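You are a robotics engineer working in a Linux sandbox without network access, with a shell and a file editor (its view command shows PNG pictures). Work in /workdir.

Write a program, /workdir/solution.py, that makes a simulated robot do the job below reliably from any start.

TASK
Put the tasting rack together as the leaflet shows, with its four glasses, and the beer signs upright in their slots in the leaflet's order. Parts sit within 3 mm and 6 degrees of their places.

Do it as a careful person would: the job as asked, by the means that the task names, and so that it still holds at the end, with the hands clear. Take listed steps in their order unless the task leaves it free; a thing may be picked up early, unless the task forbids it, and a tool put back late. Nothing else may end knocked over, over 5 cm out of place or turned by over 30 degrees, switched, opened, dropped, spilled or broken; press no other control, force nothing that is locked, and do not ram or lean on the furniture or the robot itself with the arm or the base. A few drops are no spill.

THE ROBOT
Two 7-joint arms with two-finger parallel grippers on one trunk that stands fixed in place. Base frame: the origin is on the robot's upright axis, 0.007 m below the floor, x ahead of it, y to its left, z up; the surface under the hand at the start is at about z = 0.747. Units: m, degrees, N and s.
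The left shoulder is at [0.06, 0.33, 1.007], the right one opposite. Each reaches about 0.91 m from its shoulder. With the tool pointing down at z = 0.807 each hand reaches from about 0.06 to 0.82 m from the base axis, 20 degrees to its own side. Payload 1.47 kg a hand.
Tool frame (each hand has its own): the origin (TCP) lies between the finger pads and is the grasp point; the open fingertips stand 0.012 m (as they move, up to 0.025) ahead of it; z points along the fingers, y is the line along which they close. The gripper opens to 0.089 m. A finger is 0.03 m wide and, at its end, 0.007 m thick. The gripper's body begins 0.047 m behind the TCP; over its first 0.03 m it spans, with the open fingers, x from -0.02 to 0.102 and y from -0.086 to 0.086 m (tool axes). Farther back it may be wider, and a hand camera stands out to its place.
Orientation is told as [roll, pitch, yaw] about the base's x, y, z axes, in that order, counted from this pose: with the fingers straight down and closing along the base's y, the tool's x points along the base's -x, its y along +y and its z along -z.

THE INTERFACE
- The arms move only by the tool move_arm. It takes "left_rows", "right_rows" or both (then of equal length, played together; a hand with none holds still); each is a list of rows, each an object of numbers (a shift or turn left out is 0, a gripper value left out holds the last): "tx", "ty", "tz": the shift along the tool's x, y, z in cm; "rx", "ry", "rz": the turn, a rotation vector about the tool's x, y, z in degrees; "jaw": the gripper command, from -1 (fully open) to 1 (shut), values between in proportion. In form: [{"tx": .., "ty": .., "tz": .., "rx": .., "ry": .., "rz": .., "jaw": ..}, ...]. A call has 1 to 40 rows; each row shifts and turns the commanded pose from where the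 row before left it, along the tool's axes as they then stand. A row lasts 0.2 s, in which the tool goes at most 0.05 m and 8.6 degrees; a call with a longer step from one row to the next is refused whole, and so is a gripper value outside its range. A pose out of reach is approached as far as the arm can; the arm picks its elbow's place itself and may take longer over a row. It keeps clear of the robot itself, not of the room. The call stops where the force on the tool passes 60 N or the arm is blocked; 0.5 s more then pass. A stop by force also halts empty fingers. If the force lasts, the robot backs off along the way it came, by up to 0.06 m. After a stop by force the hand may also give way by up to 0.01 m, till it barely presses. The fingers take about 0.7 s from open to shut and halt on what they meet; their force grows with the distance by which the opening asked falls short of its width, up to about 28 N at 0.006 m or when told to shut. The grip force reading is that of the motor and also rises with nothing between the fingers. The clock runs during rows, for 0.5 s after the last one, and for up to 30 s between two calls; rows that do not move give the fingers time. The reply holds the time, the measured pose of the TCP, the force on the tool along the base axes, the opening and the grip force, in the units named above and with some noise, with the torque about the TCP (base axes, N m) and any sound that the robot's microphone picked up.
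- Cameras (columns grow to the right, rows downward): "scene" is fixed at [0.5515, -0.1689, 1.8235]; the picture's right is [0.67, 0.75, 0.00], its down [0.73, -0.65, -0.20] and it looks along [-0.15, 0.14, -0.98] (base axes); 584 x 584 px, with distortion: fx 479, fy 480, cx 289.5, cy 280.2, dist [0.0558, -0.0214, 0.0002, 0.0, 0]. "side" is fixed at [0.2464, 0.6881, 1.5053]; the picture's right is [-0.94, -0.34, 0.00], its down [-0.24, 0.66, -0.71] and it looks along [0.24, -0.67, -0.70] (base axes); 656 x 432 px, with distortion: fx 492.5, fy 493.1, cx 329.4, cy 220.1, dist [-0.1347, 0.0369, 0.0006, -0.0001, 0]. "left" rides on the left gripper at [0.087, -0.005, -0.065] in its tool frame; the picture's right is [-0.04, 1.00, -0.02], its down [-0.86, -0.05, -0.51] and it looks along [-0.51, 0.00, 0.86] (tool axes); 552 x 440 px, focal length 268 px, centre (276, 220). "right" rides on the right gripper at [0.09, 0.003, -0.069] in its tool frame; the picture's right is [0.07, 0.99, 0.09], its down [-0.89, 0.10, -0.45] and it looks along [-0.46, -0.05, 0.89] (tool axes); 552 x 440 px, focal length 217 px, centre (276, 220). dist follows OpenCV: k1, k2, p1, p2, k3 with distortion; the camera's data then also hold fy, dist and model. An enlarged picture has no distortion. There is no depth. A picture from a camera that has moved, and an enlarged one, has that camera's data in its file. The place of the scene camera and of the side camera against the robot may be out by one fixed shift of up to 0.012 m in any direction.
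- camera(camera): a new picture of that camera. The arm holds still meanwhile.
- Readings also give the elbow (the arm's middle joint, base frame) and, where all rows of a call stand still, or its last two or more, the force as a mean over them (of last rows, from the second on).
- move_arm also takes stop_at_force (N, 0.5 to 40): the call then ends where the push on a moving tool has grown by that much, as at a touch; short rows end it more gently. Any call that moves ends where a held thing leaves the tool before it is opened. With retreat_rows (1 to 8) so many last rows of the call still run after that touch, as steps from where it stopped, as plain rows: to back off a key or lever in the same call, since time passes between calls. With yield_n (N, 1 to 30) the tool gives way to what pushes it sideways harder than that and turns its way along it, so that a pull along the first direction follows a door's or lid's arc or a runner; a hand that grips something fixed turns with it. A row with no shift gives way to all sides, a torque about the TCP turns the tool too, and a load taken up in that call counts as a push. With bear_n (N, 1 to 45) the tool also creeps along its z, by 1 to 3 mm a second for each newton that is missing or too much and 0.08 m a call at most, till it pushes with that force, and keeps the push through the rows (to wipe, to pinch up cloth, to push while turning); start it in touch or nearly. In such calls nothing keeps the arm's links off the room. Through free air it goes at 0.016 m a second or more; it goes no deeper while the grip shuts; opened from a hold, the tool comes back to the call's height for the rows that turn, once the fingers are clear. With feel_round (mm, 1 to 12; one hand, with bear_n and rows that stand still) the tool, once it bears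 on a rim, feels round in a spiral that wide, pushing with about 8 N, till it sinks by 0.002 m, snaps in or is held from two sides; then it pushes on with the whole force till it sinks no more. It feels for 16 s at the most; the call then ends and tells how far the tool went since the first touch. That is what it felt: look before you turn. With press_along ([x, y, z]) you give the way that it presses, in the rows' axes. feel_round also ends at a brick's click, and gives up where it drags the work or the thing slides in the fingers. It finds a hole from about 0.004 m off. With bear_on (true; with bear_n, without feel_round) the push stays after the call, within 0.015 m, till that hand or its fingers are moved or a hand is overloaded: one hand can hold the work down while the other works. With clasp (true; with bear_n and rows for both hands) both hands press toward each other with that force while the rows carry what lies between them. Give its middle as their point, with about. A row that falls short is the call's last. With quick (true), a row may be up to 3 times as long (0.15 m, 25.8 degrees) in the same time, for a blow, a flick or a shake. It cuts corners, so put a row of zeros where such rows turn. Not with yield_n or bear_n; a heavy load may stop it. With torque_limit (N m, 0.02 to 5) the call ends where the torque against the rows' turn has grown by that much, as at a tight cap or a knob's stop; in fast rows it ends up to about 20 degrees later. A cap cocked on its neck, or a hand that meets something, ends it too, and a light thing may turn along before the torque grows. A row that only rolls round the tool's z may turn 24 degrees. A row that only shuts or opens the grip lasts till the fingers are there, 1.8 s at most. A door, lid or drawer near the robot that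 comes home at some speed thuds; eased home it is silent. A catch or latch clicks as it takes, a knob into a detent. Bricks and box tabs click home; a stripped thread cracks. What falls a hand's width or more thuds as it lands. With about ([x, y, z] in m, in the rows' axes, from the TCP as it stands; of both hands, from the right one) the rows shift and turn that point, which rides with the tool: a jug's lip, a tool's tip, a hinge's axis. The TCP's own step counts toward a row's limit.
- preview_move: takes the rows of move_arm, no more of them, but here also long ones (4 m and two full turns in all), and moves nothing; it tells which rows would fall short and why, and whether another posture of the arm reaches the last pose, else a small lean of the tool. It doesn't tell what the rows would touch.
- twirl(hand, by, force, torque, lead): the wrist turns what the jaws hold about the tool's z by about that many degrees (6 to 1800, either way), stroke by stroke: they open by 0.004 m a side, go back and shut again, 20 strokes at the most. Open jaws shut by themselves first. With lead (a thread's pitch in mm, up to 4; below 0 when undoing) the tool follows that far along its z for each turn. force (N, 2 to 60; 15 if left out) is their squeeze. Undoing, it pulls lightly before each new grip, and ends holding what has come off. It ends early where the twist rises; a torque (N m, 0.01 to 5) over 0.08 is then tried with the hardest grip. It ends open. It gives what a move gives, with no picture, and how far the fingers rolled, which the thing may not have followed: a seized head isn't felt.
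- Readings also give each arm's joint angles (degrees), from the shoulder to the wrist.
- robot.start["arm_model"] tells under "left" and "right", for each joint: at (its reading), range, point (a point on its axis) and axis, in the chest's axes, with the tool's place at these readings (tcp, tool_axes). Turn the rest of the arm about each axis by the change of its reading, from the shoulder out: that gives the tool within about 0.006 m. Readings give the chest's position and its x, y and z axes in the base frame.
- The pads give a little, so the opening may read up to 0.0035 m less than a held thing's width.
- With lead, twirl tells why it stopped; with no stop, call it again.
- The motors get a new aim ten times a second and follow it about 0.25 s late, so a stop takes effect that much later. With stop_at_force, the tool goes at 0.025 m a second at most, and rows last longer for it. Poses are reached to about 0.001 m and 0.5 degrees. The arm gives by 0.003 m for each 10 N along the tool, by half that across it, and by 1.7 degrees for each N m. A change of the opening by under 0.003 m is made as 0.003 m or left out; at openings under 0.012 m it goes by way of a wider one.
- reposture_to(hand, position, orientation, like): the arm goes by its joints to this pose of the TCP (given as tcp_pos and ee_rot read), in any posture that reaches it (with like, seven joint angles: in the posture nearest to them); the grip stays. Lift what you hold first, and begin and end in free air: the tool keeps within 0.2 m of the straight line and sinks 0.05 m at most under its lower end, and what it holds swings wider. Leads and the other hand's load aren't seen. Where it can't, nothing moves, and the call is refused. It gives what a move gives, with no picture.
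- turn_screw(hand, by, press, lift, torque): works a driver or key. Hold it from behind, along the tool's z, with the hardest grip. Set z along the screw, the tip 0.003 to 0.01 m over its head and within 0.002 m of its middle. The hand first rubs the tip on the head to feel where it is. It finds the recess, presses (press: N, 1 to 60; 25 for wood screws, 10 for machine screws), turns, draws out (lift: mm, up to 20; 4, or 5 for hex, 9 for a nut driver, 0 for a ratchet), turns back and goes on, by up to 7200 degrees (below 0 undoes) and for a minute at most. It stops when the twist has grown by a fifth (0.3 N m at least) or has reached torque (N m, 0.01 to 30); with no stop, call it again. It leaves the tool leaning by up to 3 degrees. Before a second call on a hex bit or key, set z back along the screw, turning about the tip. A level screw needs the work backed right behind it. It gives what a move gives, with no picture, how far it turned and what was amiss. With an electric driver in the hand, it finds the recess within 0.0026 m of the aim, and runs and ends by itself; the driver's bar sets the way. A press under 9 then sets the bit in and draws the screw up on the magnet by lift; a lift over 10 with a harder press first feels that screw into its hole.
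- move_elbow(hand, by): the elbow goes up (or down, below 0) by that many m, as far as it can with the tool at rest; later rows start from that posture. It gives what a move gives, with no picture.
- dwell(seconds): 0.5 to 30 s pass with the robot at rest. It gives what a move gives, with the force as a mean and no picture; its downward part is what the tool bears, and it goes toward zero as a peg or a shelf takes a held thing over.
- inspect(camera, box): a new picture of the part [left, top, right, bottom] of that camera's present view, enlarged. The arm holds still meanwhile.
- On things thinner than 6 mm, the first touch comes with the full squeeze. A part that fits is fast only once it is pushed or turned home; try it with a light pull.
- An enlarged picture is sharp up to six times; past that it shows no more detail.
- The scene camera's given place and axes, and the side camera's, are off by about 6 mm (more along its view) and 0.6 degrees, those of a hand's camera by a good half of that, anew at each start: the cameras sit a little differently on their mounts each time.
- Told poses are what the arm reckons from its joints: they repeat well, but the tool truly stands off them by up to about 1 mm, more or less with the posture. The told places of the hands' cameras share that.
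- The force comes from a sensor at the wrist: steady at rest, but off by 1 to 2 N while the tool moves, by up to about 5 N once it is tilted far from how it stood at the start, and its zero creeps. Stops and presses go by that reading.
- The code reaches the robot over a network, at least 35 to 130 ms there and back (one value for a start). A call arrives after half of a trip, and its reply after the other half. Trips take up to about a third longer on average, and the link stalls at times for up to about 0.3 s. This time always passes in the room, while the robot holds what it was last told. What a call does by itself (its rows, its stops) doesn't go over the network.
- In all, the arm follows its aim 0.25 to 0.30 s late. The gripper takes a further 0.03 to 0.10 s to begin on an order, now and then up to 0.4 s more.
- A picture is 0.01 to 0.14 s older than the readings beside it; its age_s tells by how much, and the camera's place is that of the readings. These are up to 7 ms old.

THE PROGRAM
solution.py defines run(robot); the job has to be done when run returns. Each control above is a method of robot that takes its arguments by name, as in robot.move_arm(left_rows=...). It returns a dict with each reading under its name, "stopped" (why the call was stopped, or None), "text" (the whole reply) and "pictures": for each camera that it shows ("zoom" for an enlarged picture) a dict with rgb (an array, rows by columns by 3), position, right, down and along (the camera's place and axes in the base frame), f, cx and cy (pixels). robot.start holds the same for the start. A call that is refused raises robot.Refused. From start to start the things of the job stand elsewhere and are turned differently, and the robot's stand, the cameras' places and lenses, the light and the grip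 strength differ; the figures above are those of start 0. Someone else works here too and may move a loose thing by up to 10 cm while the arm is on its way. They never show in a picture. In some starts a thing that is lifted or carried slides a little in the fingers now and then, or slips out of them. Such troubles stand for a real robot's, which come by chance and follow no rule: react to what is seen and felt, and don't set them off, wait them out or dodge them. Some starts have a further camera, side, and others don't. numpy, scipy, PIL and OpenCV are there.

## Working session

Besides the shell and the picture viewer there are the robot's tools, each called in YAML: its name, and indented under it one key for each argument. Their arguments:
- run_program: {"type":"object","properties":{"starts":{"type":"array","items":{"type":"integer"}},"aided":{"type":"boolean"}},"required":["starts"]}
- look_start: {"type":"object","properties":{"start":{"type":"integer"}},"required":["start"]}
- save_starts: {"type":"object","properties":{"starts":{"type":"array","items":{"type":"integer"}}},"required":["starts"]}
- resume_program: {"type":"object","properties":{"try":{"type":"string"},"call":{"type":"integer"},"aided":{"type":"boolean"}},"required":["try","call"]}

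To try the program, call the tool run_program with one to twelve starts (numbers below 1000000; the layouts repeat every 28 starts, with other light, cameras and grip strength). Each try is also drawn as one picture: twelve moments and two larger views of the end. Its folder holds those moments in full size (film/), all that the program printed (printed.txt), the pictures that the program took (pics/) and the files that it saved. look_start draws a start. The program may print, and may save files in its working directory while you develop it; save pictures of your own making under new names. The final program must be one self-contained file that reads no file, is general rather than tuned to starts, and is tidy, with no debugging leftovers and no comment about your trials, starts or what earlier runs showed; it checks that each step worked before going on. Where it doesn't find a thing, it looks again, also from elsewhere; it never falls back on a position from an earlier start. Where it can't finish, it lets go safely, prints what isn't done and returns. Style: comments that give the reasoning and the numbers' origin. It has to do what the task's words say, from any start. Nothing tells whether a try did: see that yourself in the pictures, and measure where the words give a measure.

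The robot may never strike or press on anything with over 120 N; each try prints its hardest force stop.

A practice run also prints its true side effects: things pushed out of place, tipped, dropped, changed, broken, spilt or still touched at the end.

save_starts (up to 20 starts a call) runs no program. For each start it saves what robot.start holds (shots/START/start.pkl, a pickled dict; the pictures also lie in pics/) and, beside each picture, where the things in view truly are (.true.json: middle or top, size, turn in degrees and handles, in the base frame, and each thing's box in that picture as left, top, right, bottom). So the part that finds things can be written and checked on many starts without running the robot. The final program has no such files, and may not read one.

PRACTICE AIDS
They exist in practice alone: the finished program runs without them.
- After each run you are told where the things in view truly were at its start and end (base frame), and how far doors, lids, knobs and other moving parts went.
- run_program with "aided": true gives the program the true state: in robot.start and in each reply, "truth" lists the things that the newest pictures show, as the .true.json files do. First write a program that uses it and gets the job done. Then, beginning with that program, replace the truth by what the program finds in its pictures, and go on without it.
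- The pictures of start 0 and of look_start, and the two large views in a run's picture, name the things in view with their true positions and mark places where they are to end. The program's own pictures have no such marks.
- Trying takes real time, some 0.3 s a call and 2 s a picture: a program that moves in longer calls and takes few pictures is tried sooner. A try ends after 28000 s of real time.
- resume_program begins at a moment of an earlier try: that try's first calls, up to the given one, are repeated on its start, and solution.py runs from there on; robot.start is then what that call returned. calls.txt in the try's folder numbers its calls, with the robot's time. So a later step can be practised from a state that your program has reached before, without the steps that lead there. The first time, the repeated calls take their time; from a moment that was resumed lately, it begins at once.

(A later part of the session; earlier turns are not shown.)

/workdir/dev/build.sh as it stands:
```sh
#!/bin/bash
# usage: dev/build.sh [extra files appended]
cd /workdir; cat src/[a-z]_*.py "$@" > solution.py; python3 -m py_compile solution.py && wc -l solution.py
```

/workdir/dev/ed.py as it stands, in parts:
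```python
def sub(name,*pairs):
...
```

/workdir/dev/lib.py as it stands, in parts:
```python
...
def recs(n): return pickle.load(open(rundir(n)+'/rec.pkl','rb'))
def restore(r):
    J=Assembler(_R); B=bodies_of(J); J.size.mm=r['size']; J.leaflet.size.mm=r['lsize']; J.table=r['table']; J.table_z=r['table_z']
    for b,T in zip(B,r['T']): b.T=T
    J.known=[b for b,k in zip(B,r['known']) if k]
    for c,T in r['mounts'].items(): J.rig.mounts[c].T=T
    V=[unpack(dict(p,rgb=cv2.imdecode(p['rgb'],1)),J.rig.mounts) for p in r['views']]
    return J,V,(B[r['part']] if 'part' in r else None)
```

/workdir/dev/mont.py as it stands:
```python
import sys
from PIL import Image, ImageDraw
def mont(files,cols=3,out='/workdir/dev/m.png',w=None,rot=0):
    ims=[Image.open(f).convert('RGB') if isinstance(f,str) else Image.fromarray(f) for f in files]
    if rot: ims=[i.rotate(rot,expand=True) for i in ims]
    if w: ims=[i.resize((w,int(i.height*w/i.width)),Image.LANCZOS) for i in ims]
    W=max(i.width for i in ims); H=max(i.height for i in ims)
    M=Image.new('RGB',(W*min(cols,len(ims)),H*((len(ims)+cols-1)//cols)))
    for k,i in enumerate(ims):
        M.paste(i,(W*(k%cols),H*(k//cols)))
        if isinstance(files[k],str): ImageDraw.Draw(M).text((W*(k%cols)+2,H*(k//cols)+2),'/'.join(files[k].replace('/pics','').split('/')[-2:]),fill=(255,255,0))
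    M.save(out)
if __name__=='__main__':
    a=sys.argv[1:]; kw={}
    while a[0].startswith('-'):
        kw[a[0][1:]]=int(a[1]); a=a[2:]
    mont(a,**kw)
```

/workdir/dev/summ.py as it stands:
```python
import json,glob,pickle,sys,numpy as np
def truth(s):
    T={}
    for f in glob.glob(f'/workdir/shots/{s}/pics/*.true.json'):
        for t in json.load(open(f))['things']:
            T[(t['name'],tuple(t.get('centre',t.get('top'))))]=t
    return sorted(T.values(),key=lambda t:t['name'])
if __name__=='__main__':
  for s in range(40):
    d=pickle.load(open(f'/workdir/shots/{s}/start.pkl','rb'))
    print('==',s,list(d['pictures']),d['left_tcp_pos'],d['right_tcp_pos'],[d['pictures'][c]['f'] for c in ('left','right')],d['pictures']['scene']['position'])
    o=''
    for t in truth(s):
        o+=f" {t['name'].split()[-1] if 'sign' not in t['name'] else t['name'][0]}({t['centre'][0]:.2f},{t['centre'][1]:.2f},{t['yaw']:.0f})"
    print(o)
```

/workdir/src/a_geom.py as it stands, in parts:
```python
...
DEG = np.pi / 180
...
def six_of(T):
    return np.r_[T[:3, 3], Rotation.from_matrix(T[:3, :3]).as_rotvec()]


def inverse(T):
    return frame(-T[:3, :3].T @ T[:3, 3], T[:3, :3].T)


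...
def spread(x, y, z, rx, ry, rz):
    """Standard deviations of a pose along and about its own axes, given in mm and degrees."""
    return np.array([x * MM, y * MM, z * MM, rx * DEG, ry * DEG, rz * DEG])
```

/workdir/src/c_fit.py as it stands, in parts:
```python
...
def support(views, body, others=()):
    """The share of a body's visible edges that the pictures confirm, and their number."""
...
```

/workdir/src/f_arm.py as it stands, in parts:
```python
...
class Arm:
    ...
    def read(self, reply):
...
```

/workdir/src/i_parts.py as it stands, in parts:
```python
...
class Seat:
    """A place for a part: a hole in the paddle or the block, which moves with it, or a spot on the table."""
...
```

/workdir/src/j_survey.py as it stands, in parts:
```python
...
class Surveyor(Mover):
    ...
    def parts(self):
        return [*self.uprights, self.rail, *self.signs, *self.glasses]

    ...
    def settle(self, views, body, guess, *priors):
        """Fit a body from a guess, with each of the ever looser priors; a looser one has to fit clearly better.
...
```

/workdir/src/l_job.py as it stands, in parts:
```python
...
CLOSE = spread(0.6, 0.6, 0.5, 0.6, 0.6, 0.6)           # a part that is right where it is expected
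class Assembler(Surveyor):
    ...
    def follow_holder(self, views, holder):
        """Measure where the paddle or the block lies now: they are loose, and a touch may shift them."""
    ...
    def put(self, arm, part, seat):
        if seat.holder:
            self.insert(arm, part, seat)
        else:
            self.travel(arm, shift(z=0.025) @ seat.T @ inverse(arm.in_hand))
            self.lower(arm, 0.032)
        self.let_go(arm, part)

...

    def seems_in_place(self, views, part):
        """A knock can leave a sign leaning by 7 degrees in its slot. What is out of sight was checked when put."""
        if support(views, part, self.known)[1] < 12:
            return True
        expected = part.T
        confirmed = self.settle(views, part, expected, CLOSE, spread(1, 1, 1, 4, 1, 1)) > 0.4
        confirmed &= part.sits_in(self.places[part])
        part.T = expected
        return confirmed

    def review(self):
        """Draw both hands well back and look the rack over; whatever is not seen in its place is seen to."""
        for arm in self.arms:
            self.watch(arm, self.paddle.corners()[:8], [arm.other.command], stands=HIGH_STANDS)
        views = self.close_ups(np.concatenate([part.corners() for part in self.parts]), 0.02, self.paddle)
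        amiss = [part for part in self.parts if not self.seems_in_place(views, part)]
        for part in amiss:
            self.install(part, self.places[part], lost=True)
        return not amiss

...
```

```bash
cd /workdir && cat src/i_parts.py src/k_plan.py
```

```text
# ---------------------------------------------------------------------------
# The loose parts, and how a hand can hold them
# ---------------------------------------------------------------------------

class Seat:
    """A place for a part: a hole in the paddle or the block, which moves with it, or a spot on the table."""

    def __init__(self, T, holder=None):
        self.holder, self.local = holder, T
        if holder:                                      # kept in nominal mm, as the kit's size may not be final
            self.local = inverse(holder.T) @ T
            self.local[:3, 3] /= holder.size.mm

    @property
    def T(self):
        if self.holder:
            return self.holder.at(*self.local[:3, 3]) @ frame(rotation=self.local[:3, :3])
        return self.local

    def turned(self, degrees):
        return Seat(self.T @ turn(Z * degrees * DEG), self.holder)


class Grasp:
    """A hold on a part, from where the fingertips end and how the hand is turned and then tilted.

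    `room` is left beside each open finger. With `low`, the tips go down to what the part lies on.
    With `roll`, it is the same hold turned in a flat part's plane.
    """

    def __init__(self, part, tips, degrees, tilt, width, cost, room=0.008, low=False, roll=0):
        mm = part.size.mm
        self.width, self.cost, self.room, self.low = width * mm, cost, room, low
        self.T = (part.about_middle(Y * roll) @ tool_pose(np.multiply(tips, mm), degrees * DEG)
                  @ turn(Y * tilt * DEG) @ shift(z=-fingertip(self.width)))
        self.kind = (degrees, tilt, roll)


def tilt_cost(tilt):
    return abs(tilt) / 30 + (tilt / 30) ** 2


class Part(Body):
    DEPTH = 0.0                 # how far it sinks into its place (mm)
    TURNS = (0, 180)            # the turns at which it fits its place
    TILTS = (0, 12, -12, 24, -24, 36, -36)              # of the hand about its closing line, for reach
    FLIPS = ()                  # the turns that put it upside down and yet change nothing
    RESTS = ()                  # the turns with which it can rest on a level surface; the first two are steady
    PROOF = 0.62                # the share of its edges that other things' edges don't match by chance

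    def __init__(self, name, shape, size):
        super().__init__(name, shape, size)
        self.seat = None        # where it sits in the block or on the paddle, if it does
        self.middle = (shape.solids + shape.keep_out)[0][0]

    def grasps(self):
        """The holds on it as it stands."""
        raise NotImplementedError

    def fallen_grasps(self):
        """Further holds, for when it lies or leans."""
        return []

    def hovering(self, T):
        """A frame raised from its seat, so that the part waits 9 mm over its hole."""
        return shift(z=self.DEPTH * self.size.mm + 0.009) @ T

    def with_hole(self, seat):
        """The points to be seen while it is aimed: its corners, and the rim of the hole below them."""
        corners = self.corners(self.hovering(seat.T))
        return np.r_[corners, at_height(corners[:, :2], corners[:, 2].min() - 0.008)]

    def about_middle(self, degrees):
        """A turn about its middle, by a rotation vector in its own axes."""
        return frame(self.middle * self.size.mm) @ turn(degrees * DEG) @ frame(-self.middle * self.size.mm)

    def alike(self):
        """The frames that describe it as it lies, the most upright one first."""
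        return sorted([self.T] + [self.T @ self.about_middle(flip) for flip in self.FLIPS], key=lean_of)

    def extent(self):
        return np.ptp(self.corners(np.eye(4)), axis=0)

    def loose(self, mm):
        """A spread in which each shift and each turn moves its corners by about so many mm."""
        half = self.extent() / 2
        return mm * MM * np.r_[1, 1, 1, 1 / np.sqrt(dot(half, half) - half ** 2)]

    def doubt(self):
        """How far off it may be from where it was last seen. In a slot it can do little but lean."""
        return spread(1, 1, 0.3, 3, 0.5, 2) if self.seat else self.loose(2)

    def resting(self, rest, position, degrees):
        """Its frame as it rests on the level of `position`, with its middle over that."""
        T = flat((0, 0, 0), degrees * DEG) @ turn(rest * DEG)
        ends = apply(T, [end for line in self.shape.lines for end in line[:2]]) * self.size.mm
        return frame(position - [*apply(T, self.middle * self.size.mm)[:2], ends[:, 2].min()]) @ T

    def sits_in(self, seat):
        """Whether it is down in that hole. The hole then keeps it in place better than a picture can tell."""
        off = inverse(seat.T) @ self.T
        twist = abs(wrap(yaw_of(off), np.pi)) * self.SEEN[5]
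        return abs(off[2, 3]) < 0.0022 and norm(off[:2, 3]) < 0.0035 and max(lean_of(off), twist) < 4 * DEG

    def side_grasps(self, z, width, deep, cost, **options):
        """Holds across a part that lies, with the fingers' corners `deep` below its middle.

        A hand that leans toward the part's top can stand it up by leaning the other way.
        """
        grasps = []
        for degrees, tilt, side in itertools.product((90, 270), (36, 45, 54, 72, 90, 108, 126, 144), (-1, 1)):
            # A finger is 30 mm wide, and its corners are rounded by 5 mm.
            corner = (10 * abs(np.cos(tilt * DEG)) + 5 - 5 * np.sin(tilt * DEG)) * MM / self.size.mm
            y = -side * np.sin(degrees * DEG) * (deep - corner)
            grasps.append(Grasp(self, (0, y, z), degrees, side * tilt, width, cost + abs(tilt - 45) / 90, **options))
        return grasps


class FlatPart(Part):
    RESTS = (0 * X, 90 * X, 90 * Y)
    PROOF = 0.77

    def fallen_grasps(self):
        """By its faces from any side, or by either pair of its edges."""
        wide, thick, high = self.extent() / self.size.mm
        grasps = [Grasp(self, self.middle, degrees, tilt, thick, 3)
                  for degrees in self.TURNS for tilt in range(45, 316, 15)]
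        for (roll, width), off in itertools.product(((0, wide), (90, high)), (0, -9, 9)):
            grasps += self.side_grasps(self.middle[2] + off, width, thick / 2 - 1, 4 + abs(off) / 9,
                                       room=0.005, low=True, roll=roll)
        return grasps


class Upright(FlatPart):
    DEPTH = TENON[1]
    FLIPS = (180 * Y,)

    def __init__(self, size):
        super().__init__("upright", upright_shape(), size)

    def grasps(self):
        """By its faces, which squares it with the hand, or else by its edges."""
        wide, thick, _ = UPRIGHT
        holds = [(28, 0, thick, 0.0), (22, 90, wide, 0.5)]
        return [Grasp(self, (0, 0, z), degrees + turned, tilt, width, cost + tilt_cost(tilt))
                for z, degrees, width, cost in holds for turned in self.TURNS for tilt in self.TILTS]


class Sign(FlatPart):
    DEPTH = SIGN_DEPTH

    def __init__(self, size):
        super().__init__("sign", sign_shape(), size)

    def grasps(self):
        """By its faces, as deep as the rail beside the slots allows, or else by its edges."""
        wide, thick, _ = SIGN
        holds = [(z, 0, thick, z / 100) for z in (15, 19, 22)] + [(14, 90, wide, 0.8)]
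        return [Grasp(self, (0, 0, z), degrees + turned, tilt, width, cost + tilt_cost(tilt))
                for z, degrees, width, cost in holds for turned in self.TURNS for tilt in self.TILTS]


class Rail(Part):
    DEPTH = TENON[1]
    FLIPS = (180 * X,)
    RESTS = (0 * X,)

    def __init__(self, size):
        super().__init__("rail", rail_shape(), size)

    def doubt(self):
        return spread(3, 3, 2, 2, 0.7, 1)

    def grasps(self):
        """Across its width; or by the web between two holes, where the hand can lean out for reach."""
        across = [Grasp(self, (x, 0, z), degrees, 0, RAIL[1], abs(x) / 50 + (z + 10) / 5, room=0.005)
                  for x in range(-68, 69, 17) for z in (-10, -7.5) for degrees in (0, 180)]
        # The flat fingers touch a round hole with their edges, 15 mm from their middle.
        web = STATIONS[0] - STATIONS[1] - 2 * np.sqrt(HOLE_RADIUS ** 2 - (0.015 / self.size.mm) ** 2)
        return across + [
            Grasp(self, (x, 0, abs(tilt) / 6 - 11), degrees, tilt, web, 1 + abs(x) / 50 + (tilt / 15) ** 2, room=0.01)
            for x in (-68, 0, 68) for degrees in (90, 270) for tilt in (0, 10, -10, 18, -18, 26, -26)]


class Glass(Part):
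    DEPTH = UPRIGHT[2] + RAIL[2]
    TURNS = range(0, 360, 30)
    RESTS = (0 * X, 85.8 * X)                           # a lying cone's axis rises toward the rim
    SEEN = np.array([1, 1, 1, 1, 1, 0])

    def __init__(self, size):
        super().__init__("glass", GlassShape(), size)

    def alike(self):
        """Its turn about its own axis doesn't matter: the frame with a level x serves for all."""
        axis = self.T[:3, 2]
        if lean_of(self.T) < 3 * DEG:
            return [frame(self.T[:3, 3])]
        return [flat(self.T[:3, 3], np.arctan2(axis[0], -axis[1])) @ turn(X * lean_of(self.T))]

    def doubt(self):
        return spread(4, 4, 0.5, 0, 0, 0) if lean_of(self.T) < 0.5 * DEG else spread(4, 4, 2, 2, 4, 0)

    def grasps(self):
        """Round the part that stays above the rail."""
        return [Grasp(self, (0, 0, 68), degrees, tilt, 2 * GLASS[1], tilt_cost(tilt), room=0.01)
                for degrees in self.TURNS for tilt in self.TILTS]

    def fallen_grasps(self):
        return self.side_grasps(68, 2 * GLASS[1] - 2, 14, 4)


# ---------------------------------------------------------------------------
# Choosing the hand, the hold and any stop on the way
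# ---------------------------------------------------------------------------

LET_GO = 0.004              # each finger opens this far to let go

Leg = collections.namedtuple("Leg", "cost arm grasp source seat")


class Planner:
    """Plans how one part is moved. `failures` weighs against the arms and holds that have not worked for it."""

    def __init__(self, job, part, failures):
        self.job, self.part, self.fallen = job, part, lean_of(part.T) > 10 * DEG
        grasps = part.grasps() + (part.fallen_grasps() if self.fallen else [])
        self.holds = list(itertools.product(job.arms, grasps))
        self.hold_costs = np.array([grasp.cost + failures[arm] + failures[arm, grasp.kind]
                                    for arm, grasp in self.holds])
        self.boxes = job.obstacles(part)
        self.hands, self.known_costs = {}, {}

    def room(self, tool, grasp, opened):
        """The least distance of the hand from the table and from all but the part, as it opens."""
        if (grasp.width, opened) not in self.hands:
            boxes = hand_boxes(np.eye(4), grasp.width + 2 * opened) + finger_boxes(np.eye(4), grasp.width)
            self.hands[grasp.width, opened] = skin(boxes)
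        points = apply(tool, self.hands[grasp.width, opened]) + 0.003 * grasp.low * Z   # low tips are meant to touch
        return min(clearance(points, self.boxes), points[:, 2].min() - self.job.table_z)

    def pose_cost(self, arm, tool, grasp, opened):
        """The hand comes from above, so it leans by 60 degrees at most and closes about level."""
        slant = abs(tool[2, 1])
        if tool[2, 2] > -0.48 or slant > 0.6:
            return np.inf
        key = (arm, grasp.width, opened, *np.round(tool, 4).ravel())
        if key not in self.known_costs:
            strain = max(self.job.strain(arm, shift(z=rise) @ tool) for rise in (0.0, 0.06))
            room = self.room(tool, grasp, opened) if strain < np.inf else 0
            self.known_costs[key] = 4 * slant + strain + max(1 - room / 0.005, 0) if room > MM else np.inf
        return self.known_costs[key]

    def taking(self, T):
        """For each hold, the cost of taking the part from this frame."""
        return self.hold_costs + [self.pose_cost(arm, T @ grasp.T, grasp, grasp.room)
                                  + 2 * norm((T @ grasp.T)[:3, 3] - arm.shoulder) for arm, grasp in self.holds]

    def putting(self, seat):
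        """For each turn at which the part fits a seat and for each hold, the cost of putting it there."""
        frames = [seat.turned(degrees).T for degrees in self.part.TURNS]
        return np.array([[self.pose_cost(arm, T @ grasp.T, grasp, LET_GO) + 0.1 * norm(T[:3, 0] - self.part.T[:3, 0])
                          for arm, grasp in self.holds] for T in frames])

    def empty_holes(self):
        """The holes in the paddle and the block in which the part can wait."""
        job, part, holes = self.job, self.part, []
        if part in job.uprights:
            holes = [(job.paddle, (x, RACK_Y, 90)) for x in (-MORTISE_X, MORTISE_X)]
            holes += [(job.block, hole) for hole in STOCK[:2]]
        elif part in job.signs:
            holes = [(job.paddle, (x, SLOT_Y, 0)) for x in STATIONS] + [(job.block, hole) for hole in STOCK[2:]]
        seats = [Seat(holder.at(x, y, 0, degrees), holder) for holder, (x, y, degrees) in holes]
        seats = [seat for seat in seats if all(norm(other.T[:3, 3] - seat.T[:3, 3]) > 0.025 for other in job.parts)]
        if part in job.signs and lean_of(part.T) > 100 * DEG:
            # No hand turns a sign over at one go, but it also fits a slot on its side.
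            rise = shift(z=(SIGN[0] - SIGN[2]) / 2 * job.size.mm)
            rolls = rise @ part.about_middle(90 * Y), rise @ part.about_middle(-90 * Y), part.about_middle(180 * Y)
            seats += [Seat(seat.T @ roll, seat.holder) for seat in seats for roll in rolls]
        return seats

    def bare_spots(self, rest):
        """Roomy spots on the table, in handy places, at which the part can rest in this way."""
        points = at_height(GROUND, self.job.table_z)
        room = cv2.distanceTransform(self.job.bare_table(points).astype(np.uint8), cv2.DIST_L2, 3) * CELL
        seats = []
        for handy in ((0.5, -0.25), (0.5, 0.0), (0.5, 0.25)):
            spot = points.reshape(-1, 3)[(norm(GROUND - handy) - 6 * np.minimum(room, 0.08)).argmin()]
            headings = range(0, 360 if rest.any() else 180, 45)
            seats += [Seat(self.part.resting(rest, spot, degrees)) for degrees in headings]
        return [seat for seat in seats if clearance(skin(self.part.bulk(seat.T)), self.boxes) > 0.012]

    def stages(self):
        """Ever less steady places at which the part can be set down to be taken anew."""
        yield self.empty_holes()
        for rest in self.part.RESTS if self.fallen else self.part.RESTS[:1]:
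            yield self.bare_spots(rest)

    def cheapest_leg(self, seat, stops):
        """The first leg of the cheapest way to the seat by up to four of the stops (each a cost and a seat)."""
        ends = [seat] + [stop for _, stop in stops]
        putting = np.array([self.putting(end) for end in ends])
        leaving = np.reshape([cost + self.taking(stop.T) for cost, stop in stops], (-1, len(self.holds)))
        onward = np.r_[0, np.full(len(stops), np.inf)]  # from each end to the seat
        for _ in range(5):
            by_end = putting.min(1) + onward[:, None]
            onward[1:] = (leaving + by_end.min(0)).min(1)
        sources = self.part.alike()
        total = np.array([self.taking(source) for source in sources]) + by_end.min(0)
        source, hold = np.unravel_index(total.argmin(), total.shape)
        end = by_end[:, hold].argmin()
        return Leg(total.min(), *self.holds[hold], sources[source],
                   ends[end].turned(self.part.TURNS[putting[end, :, hold].argmin()]))

    def first_leg(self, seat):
        """The first leg of the best way to the seat: straight there, or else by way of stops."""
        stops, best = [], self.cheapest_leg(seat, [])
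        for cost, stage in enumerate(self.stages(), 1):
            if best.cost < 4 + 2 * cost:                # a further stop could hardly be better
                break
            stops += [(cost, stop) for stop in stage]
            best = self.cheapest_leg(seat, stops)
        if best.cost == np.inf:
            raise Impasse(f"no hand can bring the {self.part.name} to its place")
        return best
```

```bash
cd /workdir && cat src/j_survey.py
```

```text
# ---------------------------------------------------------------------------
# Getting to know the table
# ---------------------------------------------------------------------------

HAND_MOUNT = spread(3, 3, 5, 0.4, 0.4, 0.4)            # the cameras' errors, as the manual gives them
SCENE_MOUNT = spread(8, 8, 14, 0.6, 0.6, 0.6)
WOBBLE = spread(0.4, 0.4, 0.4, 0.06, 0.06, 0.06)       # the true tool against the told one
# Where the table is looked over, in shares of its half depth and half width.
LOOKOUTS = ((0, 0.5), (0, -0.4), (0, 0.05), (-0.5, 0.65), (0.4, -0.6), (0.5, 0.6), (-0.5, -0.6), (-0.6, -0.05))


class Surveyor(Mover):
    """Finds the things, and gauges the cameras on the paddle."""

    def __init__(self, robot):
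        super().__init__(robot)
        self.size = Size(0.98 * MM)
        self.leaflet = Body("leaflet", leaflet_shape(), Size())
        self.paddle = Body("paddle", paddle_shape(), self.size)
        self.block = Body("block", block_shape(), self.size)
        self.rest = Body("rest", Shape(), Size())
        self.rail = Rail(self.size)
        self.uprights = [Upright(self.size) for _ in range(2)]
        self.signs = [Sign(self.size) for _ in STATIONS]
        self.glasses = [Glass(self.size) for _ in STATIONS]
        for part, (x, y, degrees) in zip(self.uprights + self.signs, STOCK):
            part.seat = Seat(self.block.at(x, y, 0, degrees), self.block)
        self.gauged = []                                # the pictures in which the cameras are gauged
        self.examined = []                              # the spots at which a lost part was looked for

    @property
    def parts(self):
        return [*self.uprights, self.rail, *self.signs, *self.glasses]

    def carry_along(self, holder):
        """Put what sits in the block or on the paddle where that now is. Returns these parts."""
        riders = [part for part in self.parts if part.seat and part.seat.holder is holder]
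        for part in riders:
            part.T = part.seat.T
        return riders

    # -- the cameras --------------------------------------------------------

    def gauge(self, view):
        """Add a picture of the paddle to those from which the cameras' true places are worked out."""
        fit([view], [self.paddle], {view.wobble: spread(7, 7, 9, 0.5, 0.5, 0.6)})
        share, count = support([view], self.paddle)
        if share < 0.55 or count < 15:
            view.wobble.T = np.eye(4)
            return False
        self.gauged.append(view)
        priors = {self.paddle: spread(8, 8, 6, 0, 0, 2), self.size: 0.03}
        priors.update({mount: SCENE_MOUNT if camera == "scene" else HAND_MOUNT for camera, mount in self.rig.mounts.items()})
        priors.update({seen.wobble: WOBBLE for seen in self.gauged})
        fit(self.gauged, [self.paddle], priors, search=False)
        self.table_z = self.paddle.T[2, 3] - BOARD[2] * self.size.mm
        return True

    def find_furniture(self, views):
        self.leaflet.T, self.leaflet.size.mm = leaflet_guess(views, self.table_z)
        self.table = table_box(shaded(views, self.leaflet.solids()), self.table_z)

    def first_look(self, views):
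        """Find the paddle while the cameras still disagree, so in each picture by itself."""
        self.find_furniture(views)
        self.known, self.gauged = [self.leaflet], []
        results = []
        for guess in self.wood_guesses(views, self.paddle, BOARD[2]):
            for view in views:
                trial = Body("paddle", self.paddle.shape, Size(self.size.mm), guess)
                fit([view], [trial], {trial: spread(12, 8, 0, 0, 0, 2), trial.size: 0.05})
                share, count = support([view], trial)
                results.append((share * count / (count + 15), trial))
        _, trial = best_of(results)
        self.paddle.T, self.size.mm = trial.T, trial.size.mm
        self.known.append(self.paddle)
        return any([self.gauge(view) for view in views])

    def gauge_pose(self, arm, spin, outward, sideways):
        """A pose that looks at the paddle with about this turn and these tilts of the hand (degrees)."""
        rng = np.random.default_rng(0)
        options = []
        for along, slant, distance, twist, share in rng.uniform((-150, 5, 0.25, -30, 0.2), (150, 40, 0.36, 30, 1.1), (300, 5)):
            aim = self.paddle.at(along)[:3, 3]
            ahead = flat((0, 0, 0), arm.bearing(aim))
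            tool = tool_pose(aim, yaw_of(ahead) + arm.outward * (spin + twist) * DEG,
                             apply(ahead, (sideways, -outward, 0)) * share * DEG)
            eye = distance * np.array([np.sin(slant * DEG), 0, -np.cos(slant * DEG)])
            tool = tool @ frame(eye - self.rig.brackets[arm.side][:3, 3])
            # The glasses are not known yet, so the fingers stay well above their height.
            if tool[2, 3] > self.table_z + 0.18 and tool[0, 3] > 0.25:
                options.append((tool, abs(along) / 150 + abs(twist) / 60 - 2 * share))
        for tool, _ in cheapest_first(options, lambda option: option[1] + self.strain(arm, option[0])):
            if clearance(skin(hand_boxes(tool, OPEN)), self.obstacles()) > 0.045 and self.route(arm, tool):
                return tool
        return None

    def gauge_cameras(self):
        """Look at the paddle from all round: turns reveal a camera's offset across the tool, tilts along it.

        Returns whether the pictures agree, which they don't if the paddle was moved meanwhile.
        """
        missed = 0
        for arm in self.arms:
            poses = [(80, 0, 25), (150, 30, 0), (220, -15, 0), (290, 0, -25)]
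            for pose in poses[::1 if arm.joints[6] < 0 else -1]:
                tool = self.gauge_pose(arm, *pose)
                if tool is not None:
                    self.travel(arm, tool)
                    missed += not self.gauge(self.rig.close_up(arm.side, self.paddle.corners()[:8], 0.01))
        return missed < 2 and all(norm(view.wobble.T[:3, 3]) < 0.002 and support([view], self.paddle)[0] > 0.45
                                  for view in self.gauged)

    # -- looking ------------------------------------------------------------

    def face(self, arm, spot, radius, stands=LOW_STANDS):
        """Turn a hand's camera on a circle on the table."""
        self.watch(arm, ring(spot, radius), [arm.other.command], need=10, stands=stands)

    def nearer_arm(self, spot):
        return min(self.arms, key=lambda arm: norm(spot - arm.shoulder))

    def look_round(self, spot):
        arm = self.nearer_arm(spot)
        self.face(arm, spot, 0.22, HIGH_STANDS)
        return self.rig.picture(arm.side)

    def pictures_of(self, points, margin):
        return [self.rig.close_up(camera, points, margin) for camera in Rig.CAMERAS
                if in_sight(self.rig.sight(camera), points) > 0.5]

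    def look_closely(self, points, margin, along=0 * Z, inertia=2.0):
        near = self.nearer_arm(points.mean(0))
        self.watch(near, points, [near.other.command], along=along, inertia=inertia)
        self.watch(near.other, points, [near.command], inertia=inertia)
        return self.pictures_of(points, margin)

    def look_over(self, lookout):
        return self.look_round(apply(self.table[0], self.table[1] * (*lookout, 0)))

    def search(self, name, find, views):
        """Try `find` on the pictures, and add new ones from elsewhere till it succeeds."""
        lookouts = list(LOOKOUTS[2:] + LOOKOUTS[:2])
        while not find(views[-6:]):
            if not lookouts:
                raise Mishap(f"the {name} cannot be found")
            views += [self.look_over(lookouts.pop(0)), self.look_over(lookouts.pop(0)), self.rig.picture("scene")]

    def settle(self, views, body, guess, *priors):
        """Fit a body from a guess, with each of the ever looser priors; a looser one has to fit clearly better.

        Returns the share of its edges that is confirmed, less if few are in sight.
        """
        results = []
        for looseness, prior in enumerate(priors):
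            body.T = guess
            fit(views, [body], {body: prior * body.SEEN}, self.others(body))
            share, count = support(views, body, self.others(body))
            results.append((share * count / (count + 6) - 0.08 * looseness, body.T))
        score, body.T = best_of(results)
        return score

    def wood_guesses(self, views, body, height):
        z = self.table_z + height * self.size.mm
        wood = wood_map(shaded(views, solids_of(self.known)), z, self.table)
        return [guess for _, guess in stamp_guesses(wood, body, z, 360 if body is self.paddle else 180)]

    def find_holder(self, views, holder):
        """Find the block or the paddle. Their holes, and what stands in these, tell which way round they lie."""
        bodies = [holder, *self.carry_along(holder)]
        self.known = self.others(*bodies)
        results = []
        for guess in self.wood_guesses(views, holder, BLOCK[2]):
            self.settle(views, holder, guess, spread(10, 10, 0, 0, 0, 3))
            for holder.T in (holder.T, holder.at(degrees=180)):
                self.carry_along(holder)
                shares = [support(views, body, bodies)[0] for body in bodies]
                results.append(((shares[0] + np.mean(shares)) / 2, holder.T))
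        score, holder.T = best_of(results)
        self.carry_along(holder)
        self.known += bodies
        return score > 0.55

    def rail_guesses(self, views):
        """It lies on a rest as thick as itself, or beside that, or aslant on it."""
        return self.wood_guesses(views, self.rail, 1.7 * RAIL[2])[:2]

    def map_rest(self, views, middle):
        """Whatever further wood shows round the rail's first place is its rest, which the fingers must spare."""
        z = self.table_z + RAIL[2] * MM
        wood = wood_map(shaded(views, solids_of(self.known)), z, self.table)
        cells = at_height(GROUND[::2, ::2][wood[::2, ::2] > 0.3], z)
        half = np.array([CELL / MM, CELL / MM, RAIL[2] / 2])
        boxes = [(cell / MM - Z * half, half) for cell in cells if norm(cell - middle) < 0.24]
        self.rest.shape.keep_out = self.rest.shape.patterned = boxes
        self.known = [*self.others(self.rest), self.rest]

    def bare_table(self, points, *without):
        """Where on the table nothing is known to stand."""
        points = at_height(points[..., :2], self.table_z + 0.01)
        free = box_distance(points, self.table) < -0.01
        for box in self.obstacles(*without):
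            free &= box_distance(points, box) > 0.012
        return free

    def glass_guesses(self, views, count):
        """The frames of up to so many glasses that are not known, standing anywhere on the table."""
        probe = Glass(self.size)
        guesses = scan_guesses(shaded(views, self.leaflet.solids()), probe, at_height(self.table[0][:2, 3], self.table_z),
                               norm(self.table[1][:2]), lambda places: self.bare_table(places, self.rest), count + 4)
        results = [(self.settle(views, probe, guess, spread(3, 3, 0, 0, 0, 0)) + match, probe.T) for match, guess in guesses]
        return [T for score, T in distinct(results, count, 0.045) if score > 0.9]

    def find_glasses(self, views):
        missing = [glass for glass in self.glasses if glass not in self.known]
        for glass, glass.T in zip(missing, self.glass_guesses(views, len(missing))):
            self.known.append(glass)
        return all(glass in self.known for glass in self.glasses)

    # -- parts that are not where they were ---------------------------------

    def busy_spots(self, views, part, middle, radius, apart):
        """Where something unknown shows round `middle`, on the table or on one of the boards; the likeliest first."""
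        fields = [strange_edges(view, self.known) for view in views]
        extent = part.extent()
        near = (norm(GROUND - middle[:2]) < radius) & (box_distance(at_height(GROUND, self.table_z), self.table) < 0)
        surfaces, bare = [], near
        for board in {self.paddle, self.block, self.rail} & set(self.known):
            box = board.solids()[0]
            outside = box_distance(at_height(GROUND, box[0][2, 3]), (box[0], box[1] + Z))
            surfaces.append((board.T[2, 3], near & (outside < 0.005)))
            bare = bare & ((outside > -0.015) | (board is self.rail))
        spots = []
        for z, there in [(self.table_z, bare), *surfaces]:
            if there.any():
                busy = busy_map(views, fields, z + extent.min() / 2 + 0.005, np.median(extent) / 2) * there
                spots += [(busy[peak], shift(*GROUND[peak], z)) for peak in peaks(busy, 8)]
        return [spot[:3, 3] for _, spot in distinct(spots, 12, apart)]

    def resting_guesses(self, views, part, middle):
        """The frames in which the part fits enlarged pictures of a spot fairly well; the best first."""
        fields = [strange_edges(view, self.known) for view in views]
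        guesses = [guess for spot in self.busy_spots(views, part, middle, 0.04, 0.015)[:2]
                   for guess in tumbled_guesses(views, fields, part, spot)]
        results = [(self.confirm(views, part, guess), part.T) for _, guess in distinct(guesses, 5, 0.004, 10 * DEG)]
        return [T for score, T in distinct(results, 2, 0.004) if score > 0.6]

    def confirm(self, views, part, guess):
        """Fit a part from a guess, and line the pictures up on it. Returns the share of its edges that they show."""
        views = [copy.copy(view) for view in views]
        for view in views:
            view.wobble = Error()
        self.settle(views, part, guess, part.loose(1.5), part.loose(5))
        # The scene camera was gauged in pictures that were not enlarged, so it is known less well.
        priors = {view.wobble: WOBBLE * (3 if view.mount is self.rig.mounts["scene"] else 1.5) for view in views}
        fit(views, [part], {part: part.loose(0.8) * part.SEEN, **priors}, self.known)
        share, count = support(views, part, self.known)
        return share * count / (count + 6) * self.plausible(part)

    def plausible(self, part):
        """Whether a part can be where a fit has put it: neither inside something nor the same as another part."""
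        middle, extent = part.corners().mean(0), part.extent()
        core = middle + np.outer((-0.2, 0, 0.2), part.T[:3, 2]) * extent[2]
        return (middle[2] > self.table_z
                and clearance(core, self.obstacles(self.rail, self.rest)) > max(extent.min() / 2 - 0.01, 0)
                and all(norm(middle - body.corners().mean(0)) > 0.012 for body in self.known if body.name == part.name))

    def find_part(self, part, guesses):
        """Check the guesses in enlarged pictures. One that is in doubt gets a second look, from elsewhere."""
        for guess in guesses:
            score = self.confirm(self.look_closely(part.corners(guess), 0.03), part, guess)
            if 0.55 < score <= part.PROOF:
                views = self.look_closely(part.corners(), 0.03, along=2 * part.T[:3, 1], inertia=-3.0)
                score = self.confirm(views, part, part.T)
            if score > part.PROOF:
                part.T = part.alike()[0]
                self.known.append(part)
                return True
        return False

    def find_fallen(self, views, part, middle, radius):
        """Look for a part round `middle`. No spot is examined more than twice."""
        if (part is self.rail and self.find_part(part, self.rail_guesses(views))
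                or part in self.glasses and self.find_part(part, self.glass_guesses(views, 1))):
            return True
        spots = [spot for spot in self.busy_spots(views, part, middle, radius, 0.035)
                 if sum(norm(spot - other) < 0.025 for other in self.examined) < 2]
        for spot in spots[:3]:
            self.examined.append(spot)
            close = self.look_closely(ring(spot + 0.01 * Z, part.extent().max() / 2), 0.035)
            if self.find_part(part, self.resting_guesses(close, part, spot)):
                if part in self.signs:
                    self.find_top(part)
                return True
        return False

    def locate(self, part, likely=()):
        """Find a part anew: where it was, all round there, where else it is likely to be, all over the table."""
        middle, part.seat = at_height(part.T[:2, 3], self.table_z), None
        self.known, self.examined = self.others(part), []
        if self.find_part(part, [part.T] + [T for T in likely if norm(T[:2, 3] - middle[:2]) < 0.03]):
            return
        near = self.nearer_arm(middle)
        for radius in (0.14, 0.26):                     # it may have been moved by 10 cm, or bounced farther
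            for arm in (near, near.other):
                self.face(arm, middle, radius)
            if self.find_fallen(self.pictures_of(middle[None], radius + 0.03), part, middle, radius):
                return
        if not self.find_part(part, likely):
            self.search(part.name, lambda views: views and self.find_fallen(views[-3:], part, middle, np.inf), [])

    def find_top(self, sign):
        """A fallen sign is nearly square and looks the same either way up, but for its lettering."""
        arm = self.nearer_arm(sign.T[:3, 3])
        self.watch(arm, sign.corners(), [arm.other.command], need=10, along=2 * sign.T[:3, 1])
        views = self.pictures_of(sign.corners(), 0.015)
        _, sign.T = best_of([(self.settle(views, sign, guess, sign.loose(1)), sign.T)
                             for guess in (sign.T, sign.T @ sign.about_middle(90 * Y))])
        if sum(lettering_height(view, sign, self.others(sign)) for view in views) < 0:
            sign.T = sign.T @ sign.about_middle(180 * Y)

    # -- the leaflet --------------------------------------------------------

    def read_leaflet(self, camera, approach):
        """The colours of the signs in the drawing of the finished rack, from the handle on, or None."""
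        panel = np.array([self.leaflet.at(x, y, 1)[:3, 3] for x in np.linspace(*PANEL[0], 8)[1:-1]
                          for y in np.linspace(*PANEL[1], 6)[1:-1]])
        if approach:
            arm = self.rig.arms[camera]
            self.watch(arm, panel, [arm.other.command], need=10, inertia=-3.0)
        if in_sight(self.rig.sight(camera), panel) < 0.9:
            return None
        return drawn_signs(self.rig.close_up(camera, panel, 0.04), self.leaflet)

    def sign_colours(self, stands):
        """The four signs' colours in one picture, or None."""
        tops = np.array([sign.at(x, 0, 40)[:3, 3] for sign in self.signs for x in (-20, 20)])
        arm = self.nearer_arm(tops.mean(0))
        self.watch(arm, tops, [arm.other.command], need=10, stands=stands)
        view = self.rig.close_up(arm.side, tops, 0.05)
        self.settle([view], self.block, self.block.T, spread(2, 2, 0, 0, 0, 1))
        self.carry_along(self.block)
        if min(self.settle([view], sign, sign.T, spread(0.7, 0.7, 0, 3, 0, 1.5)) for sign in self.signs) < 0.4:
            return None
        colours = [top_colour(view, sign, self.known) for sign in self.signs]
        return None if any(colour is None for colour in colours) else np.array(colours)

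    def order_signs(self):
        """Sort the signs as drawn. The best pairing does not depend on a camera's colour cast or gain."""
        readers = [("scene", False), ("left", False), ("right", False), ("left", True), ("right", True)]
        for reader, stands in zip(2 * readers, itertools.cycle((LOW_STANDS, HIGH_STANDS))):
            drawn = self.read_leaflet(*reader)
            if drawn is None:
                continue
            seen = self.sign_colours(stands)
            if seen is None:
                self.find_stock([self.rig.picture(camera) for camera in Rig.CAMERAS])
                continue
            likeness = tints(drawn) @ tints(seen).T
            (first, order), (second, _) = sorted(((likeness[range(4), order].sum(), order)
                                                  for order in itertools.permutations(range(4))), reverse=True)[:2]
            if first > 0.88 and first - second > 0.1:   # 1 for a perfect match
                self.signs = [self.signs[k] for k in order]
                return
        raise Mishap("the signs cannot be matched with the leaflet")

    def find_stock(self, views):
        """Find the block, and any upright or sign that is not in its slot there."""
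        self.search("block", lambda newest: self.find_holder(newest, self.block), views)
        for part in self.carry_along(self.block):
            share, count = support(views[-6:], part, self.known)
            if share < 0.3 and count > 10:
                self.locate(part)

    def survey(self):
        views = list(self.rig.first.values())
        for arm in self.arms:
            self.untwist(arm)
        for _ in range(3):
            self.search("paddle", self.first_look, views)
            if self.gauge_cameras():
                break
            views = [self.rig.picture(camera) for camera in Rig.CAMERAS]
        views += [*map(self.look_over, LOOKOUTS[:2]), self.rig.picture("scene")]
        self.find_furniture(views[-6:])
        self.find_stock(views)
        self.search("rail", lambda newest: self.find_part(self.rail, self.rail_guesses(newest)), views)
        self.map_rest(views[-6:], self.rail.T[:3, 3])
        self.search("fourth glass", self.find_glasses, views)
        self.order_signs()
```

```bash
cd /workdir && ls runs | sed 's/_start.*//' | sort | uniq -c && cat > /tmp/t.py <<'E'
exec(open('/workdir/dev/lib.py').read())
import os
runs=['20_0','20_19']+[os.path.basename(d)[1:3]+'_'+d.split('start')[1] for d in sorted(glob.glob('runs/01[6-7]_*'))]
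for run in runs:
    try: R=[r for r in recs(run) if r['tag']=='holder']
    except Exception as e: continue
    r=R[-1] if run!='20_0' else recs(run)[120]
    J,V,p=restore(r)
    for q in J.parts: q.seat=J.places[q]=Seat(q.T,J.paddle)
    try: J.follow_holder(V,J.paddle)
    except Mishap as m: print(run,m); continue
    out=[]
    for q in J.signs:
        T=q.T; s0,c=support(V,q,J.known)
        a=J.settle(V,q,T,spread(0.6,0.4,0.3,1.5,0.3,0.6)); la=six_of(inverse(T)@q.T)[3]/DEG
        b=J.settle(V,q,T,spread(0.6,0.6,0.4,5,0.5,1)); lb=six_of(inverse(T)@q.T)[3]/DEG; q.T=T
        out.append('%2d/%d %2d %4.1f %2d %4.1f'%(100*s0,c,100*a,la,100*b,lb))
    print(run,' | '.join(out),[int(100*J.settle(V,q,q.T,CLOSE)) for q in [J.rail]+J.glasses])
E
python3 /tmp/t.py
```

```text
      1 003
      1 004
      1 005
      1 006
      1 007
      2 008
      2 009
      1 010
      1 011
      1 012
      6 013
     12 014
      2 015
      2 016
     12 017
      4 018
      4 019
      4 020
20_0 90/37 77 -0.3 77 -0.4 | 83/26 71  0.2 71  0.1 | 35/26 47  0.8 47  1.0 | 58/32 78  1.5 78  1.5 [79, 76, 83, 80, 78]
20_19 76/22 48  0.5 52  0.8 | 71/28 60 -0.7 65 -1.0 | 83/35 72  0.1 73  0.3 | 81/17 65  0.3 65  0.3 [84, 75, 75, 84, 74]
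16_20 91/32 74  0.2 74  0.2 | 84/28 72  0.6 72  0.6 | 91/26 71  0.1 71  0.1 | 82/32 74  0.8 77  0.9 [82, 72, 84, 82, 86]
16_8 75/32 63 -0.2 63 -0.2 | 79/32 84  1.0 81  1.1 | 96/28 79 -0.2 79 -0.2 |  5/32 26 -1.4 31 -13.8 [84, 76, 84, 77, 78]
17_13 92/39 78  0.2 78  0.1 | 84/35 73  0.0 73 -0.1 | 92/32 77  0.1 77  0.1 | 92/32 77  0.1 77  0.1 [86, 87, 80, 81, 74]
17_18 89/32 75  0.1 75  0.3 | 79/26 64 -0.5 64 -0.8 | 100/26 81 -0.1 81 -0.3 | 69/32 63 -0.3 63  0.0 [86, 85, 82, 85, 84]
17_19 96/43 86  0.5 86  0.6 | 91/32 77 -0.1 77 -0.3 | 78/32 72  0.5 72  0.5 | 90/32 79  0.8 79  0.9 [86, 71, 70, 84, 78]
17_23 84/38 74  0.4 74  0.5 | 86/27 72  0.3 73  0.4 | 100/7 53 -0.1 53 -0.0 |  0/0  0  0.0  0  0.0 [0, 0, 0, 0, 0]
17_24 90/30 77  0.2 77  0.3 | 85/32 74 -0.3 74 -0.3 | 92/32 78  0.0 78  0.2 | 78/44 77 -0.3 77 -0.4 [84, 77, 79, 78, 74]
17_25 93/43 80  0.4 80  0.5 | 92/32 78 -0.3 78 -0.6 | 91/32 76  0.1 76 -0.1 | 86/32 70  0.6 70  0.6 [84, 82, 85, 86, 80]
17_26 87/32 73  0.1 73  0.2 | 93/32 79 -0.2 79 -0.3 | 95/26 77 -0.0 77 -0.1 | 77/32 65  0.1 65  0.2 [85, 78, 81, 81, 83]
17_27 93/32 74  0.5 74  0.5 | 90/30 75 -0.1 75 -0.3 | 100/28 82 -0.0 82 -0.2 | 87/32 73  0.3 73  0.3 [87, 76, 73, 81, 79]
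17_3 92/32 75  0.4 75  0.4 | 90/28 74 -0.1 74 -0.3 | 100/26 81  0.4 81  0.3 | 89/30 74 -0.3 74 -0.5 [80, 78, 82, 78, 82]
17_6 94/22 71 -0.1 71 -0.1 | 99/26 81 -0.1 81 -0.3 | 99/26 81 -0.2 81 -0.4 | 91/33 75  0.2 75  0.2 [84, 84, 80, 85, 89]
17_7 89/37 77 -0.0 77  0.0 | 93/29 76  0.4 77  0.3 | 78/21 65  0.4 65  0.4 | 81/21 71  1.1 71  1.3 [81, 69, 66, 67, 68]
17_8 88/32 77  0.1 77  0.0 | 95/26 81 -0.3 77 -0.5 | 95/26 77 -0.1 77 -0.2 | 92/37 76  0.5 76  0.6 [84, 82, 84, 86, 83]
```

```bash
cd /workdir && cat dev/ed.py && cat > /tmp/e.py <<'E'
exec(open('/workdir/dev/ed.py').read())
sub('l',('    def seems_in_place','    def review'),'''    def seems_in_place(self, views, part):
        """Whether the pictures still show a part as it was put. What is out of their sight was checked then."""
        expected = part.T
        share, count = support(views, part, self.known)
        confirmed = count < 12 or share > 0.55 or self.settle(views, part, expected, CLOSE) > 0.6
        part.T = expected
        return confirmed

''',
'''        amiss = [part for part in self.parts if not self.seems_in_place(views, part)]
''','''        # The rail hides the uprights, but it could not be in its place without them.
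        amiss = [part for part in (self.rail, *self.signs, *self.glasses) if not self.seems_in_place(views, part)]
''')
E
python3 /tmp/e.py && sed -n '/def seems_in_place/,/def unfinished/p' src/l_job.py && cat > /tmp/t.py <<'E'
exec(open('/workdir/dev/lib.py').read())
import os
runs=['20_0','20_19']+[os.path.basename(d)[1:3]+'_'+d.split('start')[1] for d in sorted(glob.glob('runs/01[46-7]_*'))]
for run in runs:
    try: R=[r for r in recs(run) if r['tag']=='holder']
    except Exception as e: continue
    r=R[-1] if run!='20_0' else recs(run)[120]
    J,V,p=restore(r)
    for q in J.parts: q.seat=J.places[q]=Seat(q.T,J.paddle)
    try: J.follow_holder(V,J.paddle)
    except Mishap as m: print(run,m); continue
    P=J.parts[2:]
    print(run,[int(J.seems_in_place(V,q)) for q in P],[int(100*support(V,q,J.known)[0]) for q in P])
E
python3 /tmp/t.py; dev/build.sh dev/dbg.py
```

```text
def sub(name,*pairs):
    import glob
    p=glob.glob(f'/workdir/src/{name}_*.py')[0] if len(name)==1 else name
    s=open(p).read()
    for a,b in zip(pairs[::2],pairs[1::2]):
        if isinstance(a,tuple):
            i=s.index(a[0]); j=s.index(a[1],i+1) if a[1] else len(s); s=s[:i]+b+s[j:]
        else:
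            assert s.count(a)==1,(name,s.count(a),a); s=s.replace(a,b)
    open(p,'w').write(s)
    def seems_in_place(self, views, part):
        """Whether the pictures still show a part as it was put. What is out of their sight was checked then."""
        expected = part.T
        share, count = support(views, part, self.known)
        confirmed = count < 12 or share > 0.55 or self.settle(views, part, expected, CLOSE) > 0.6
        part.T = expected
        return confirmed

    def review(self):
        """Draw both hands well back and look the rack over; whatever is not seen in its place is seen to."""
        for arm in self.arms:
            self.watch(arm, self.paddle.corners()[:8], [arm.other.command], stands=HIGH_STANDS)
        views = self.close_ups(np.concatenate([part.corners() for part in self.parts]), 0.02, self.paddle)
        # The rail hides the uprights, but it could not be in its place without them.
        amiss = [part for part in (self.rail, *self.signs, *self.glasses) if not self.seems_in_place(views, part)]
        for part in amiss:
            self.install(part, self.places[part], lost=True)
        return not amiss

    def unfinished(self):
20_0 [1, 1, 1, 0, 1, 1, 1, 1, 1] [73, 90, 83, 35, 58, 76, 90, 83, 84]
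20_19 [1, 1, 1, 1, 1, 1, 1, 1, 1] [83, 76, 71, 83, 81, 83, 84, 79, 85]
2582 solution.pyTraceback (most recent call last):
  File "/tmp/t.py", line 7, in <module>
    r=R[-1] if run!='20_0' else recs(run)[120]
      ~^^^^
IndexError: list index out of range
```

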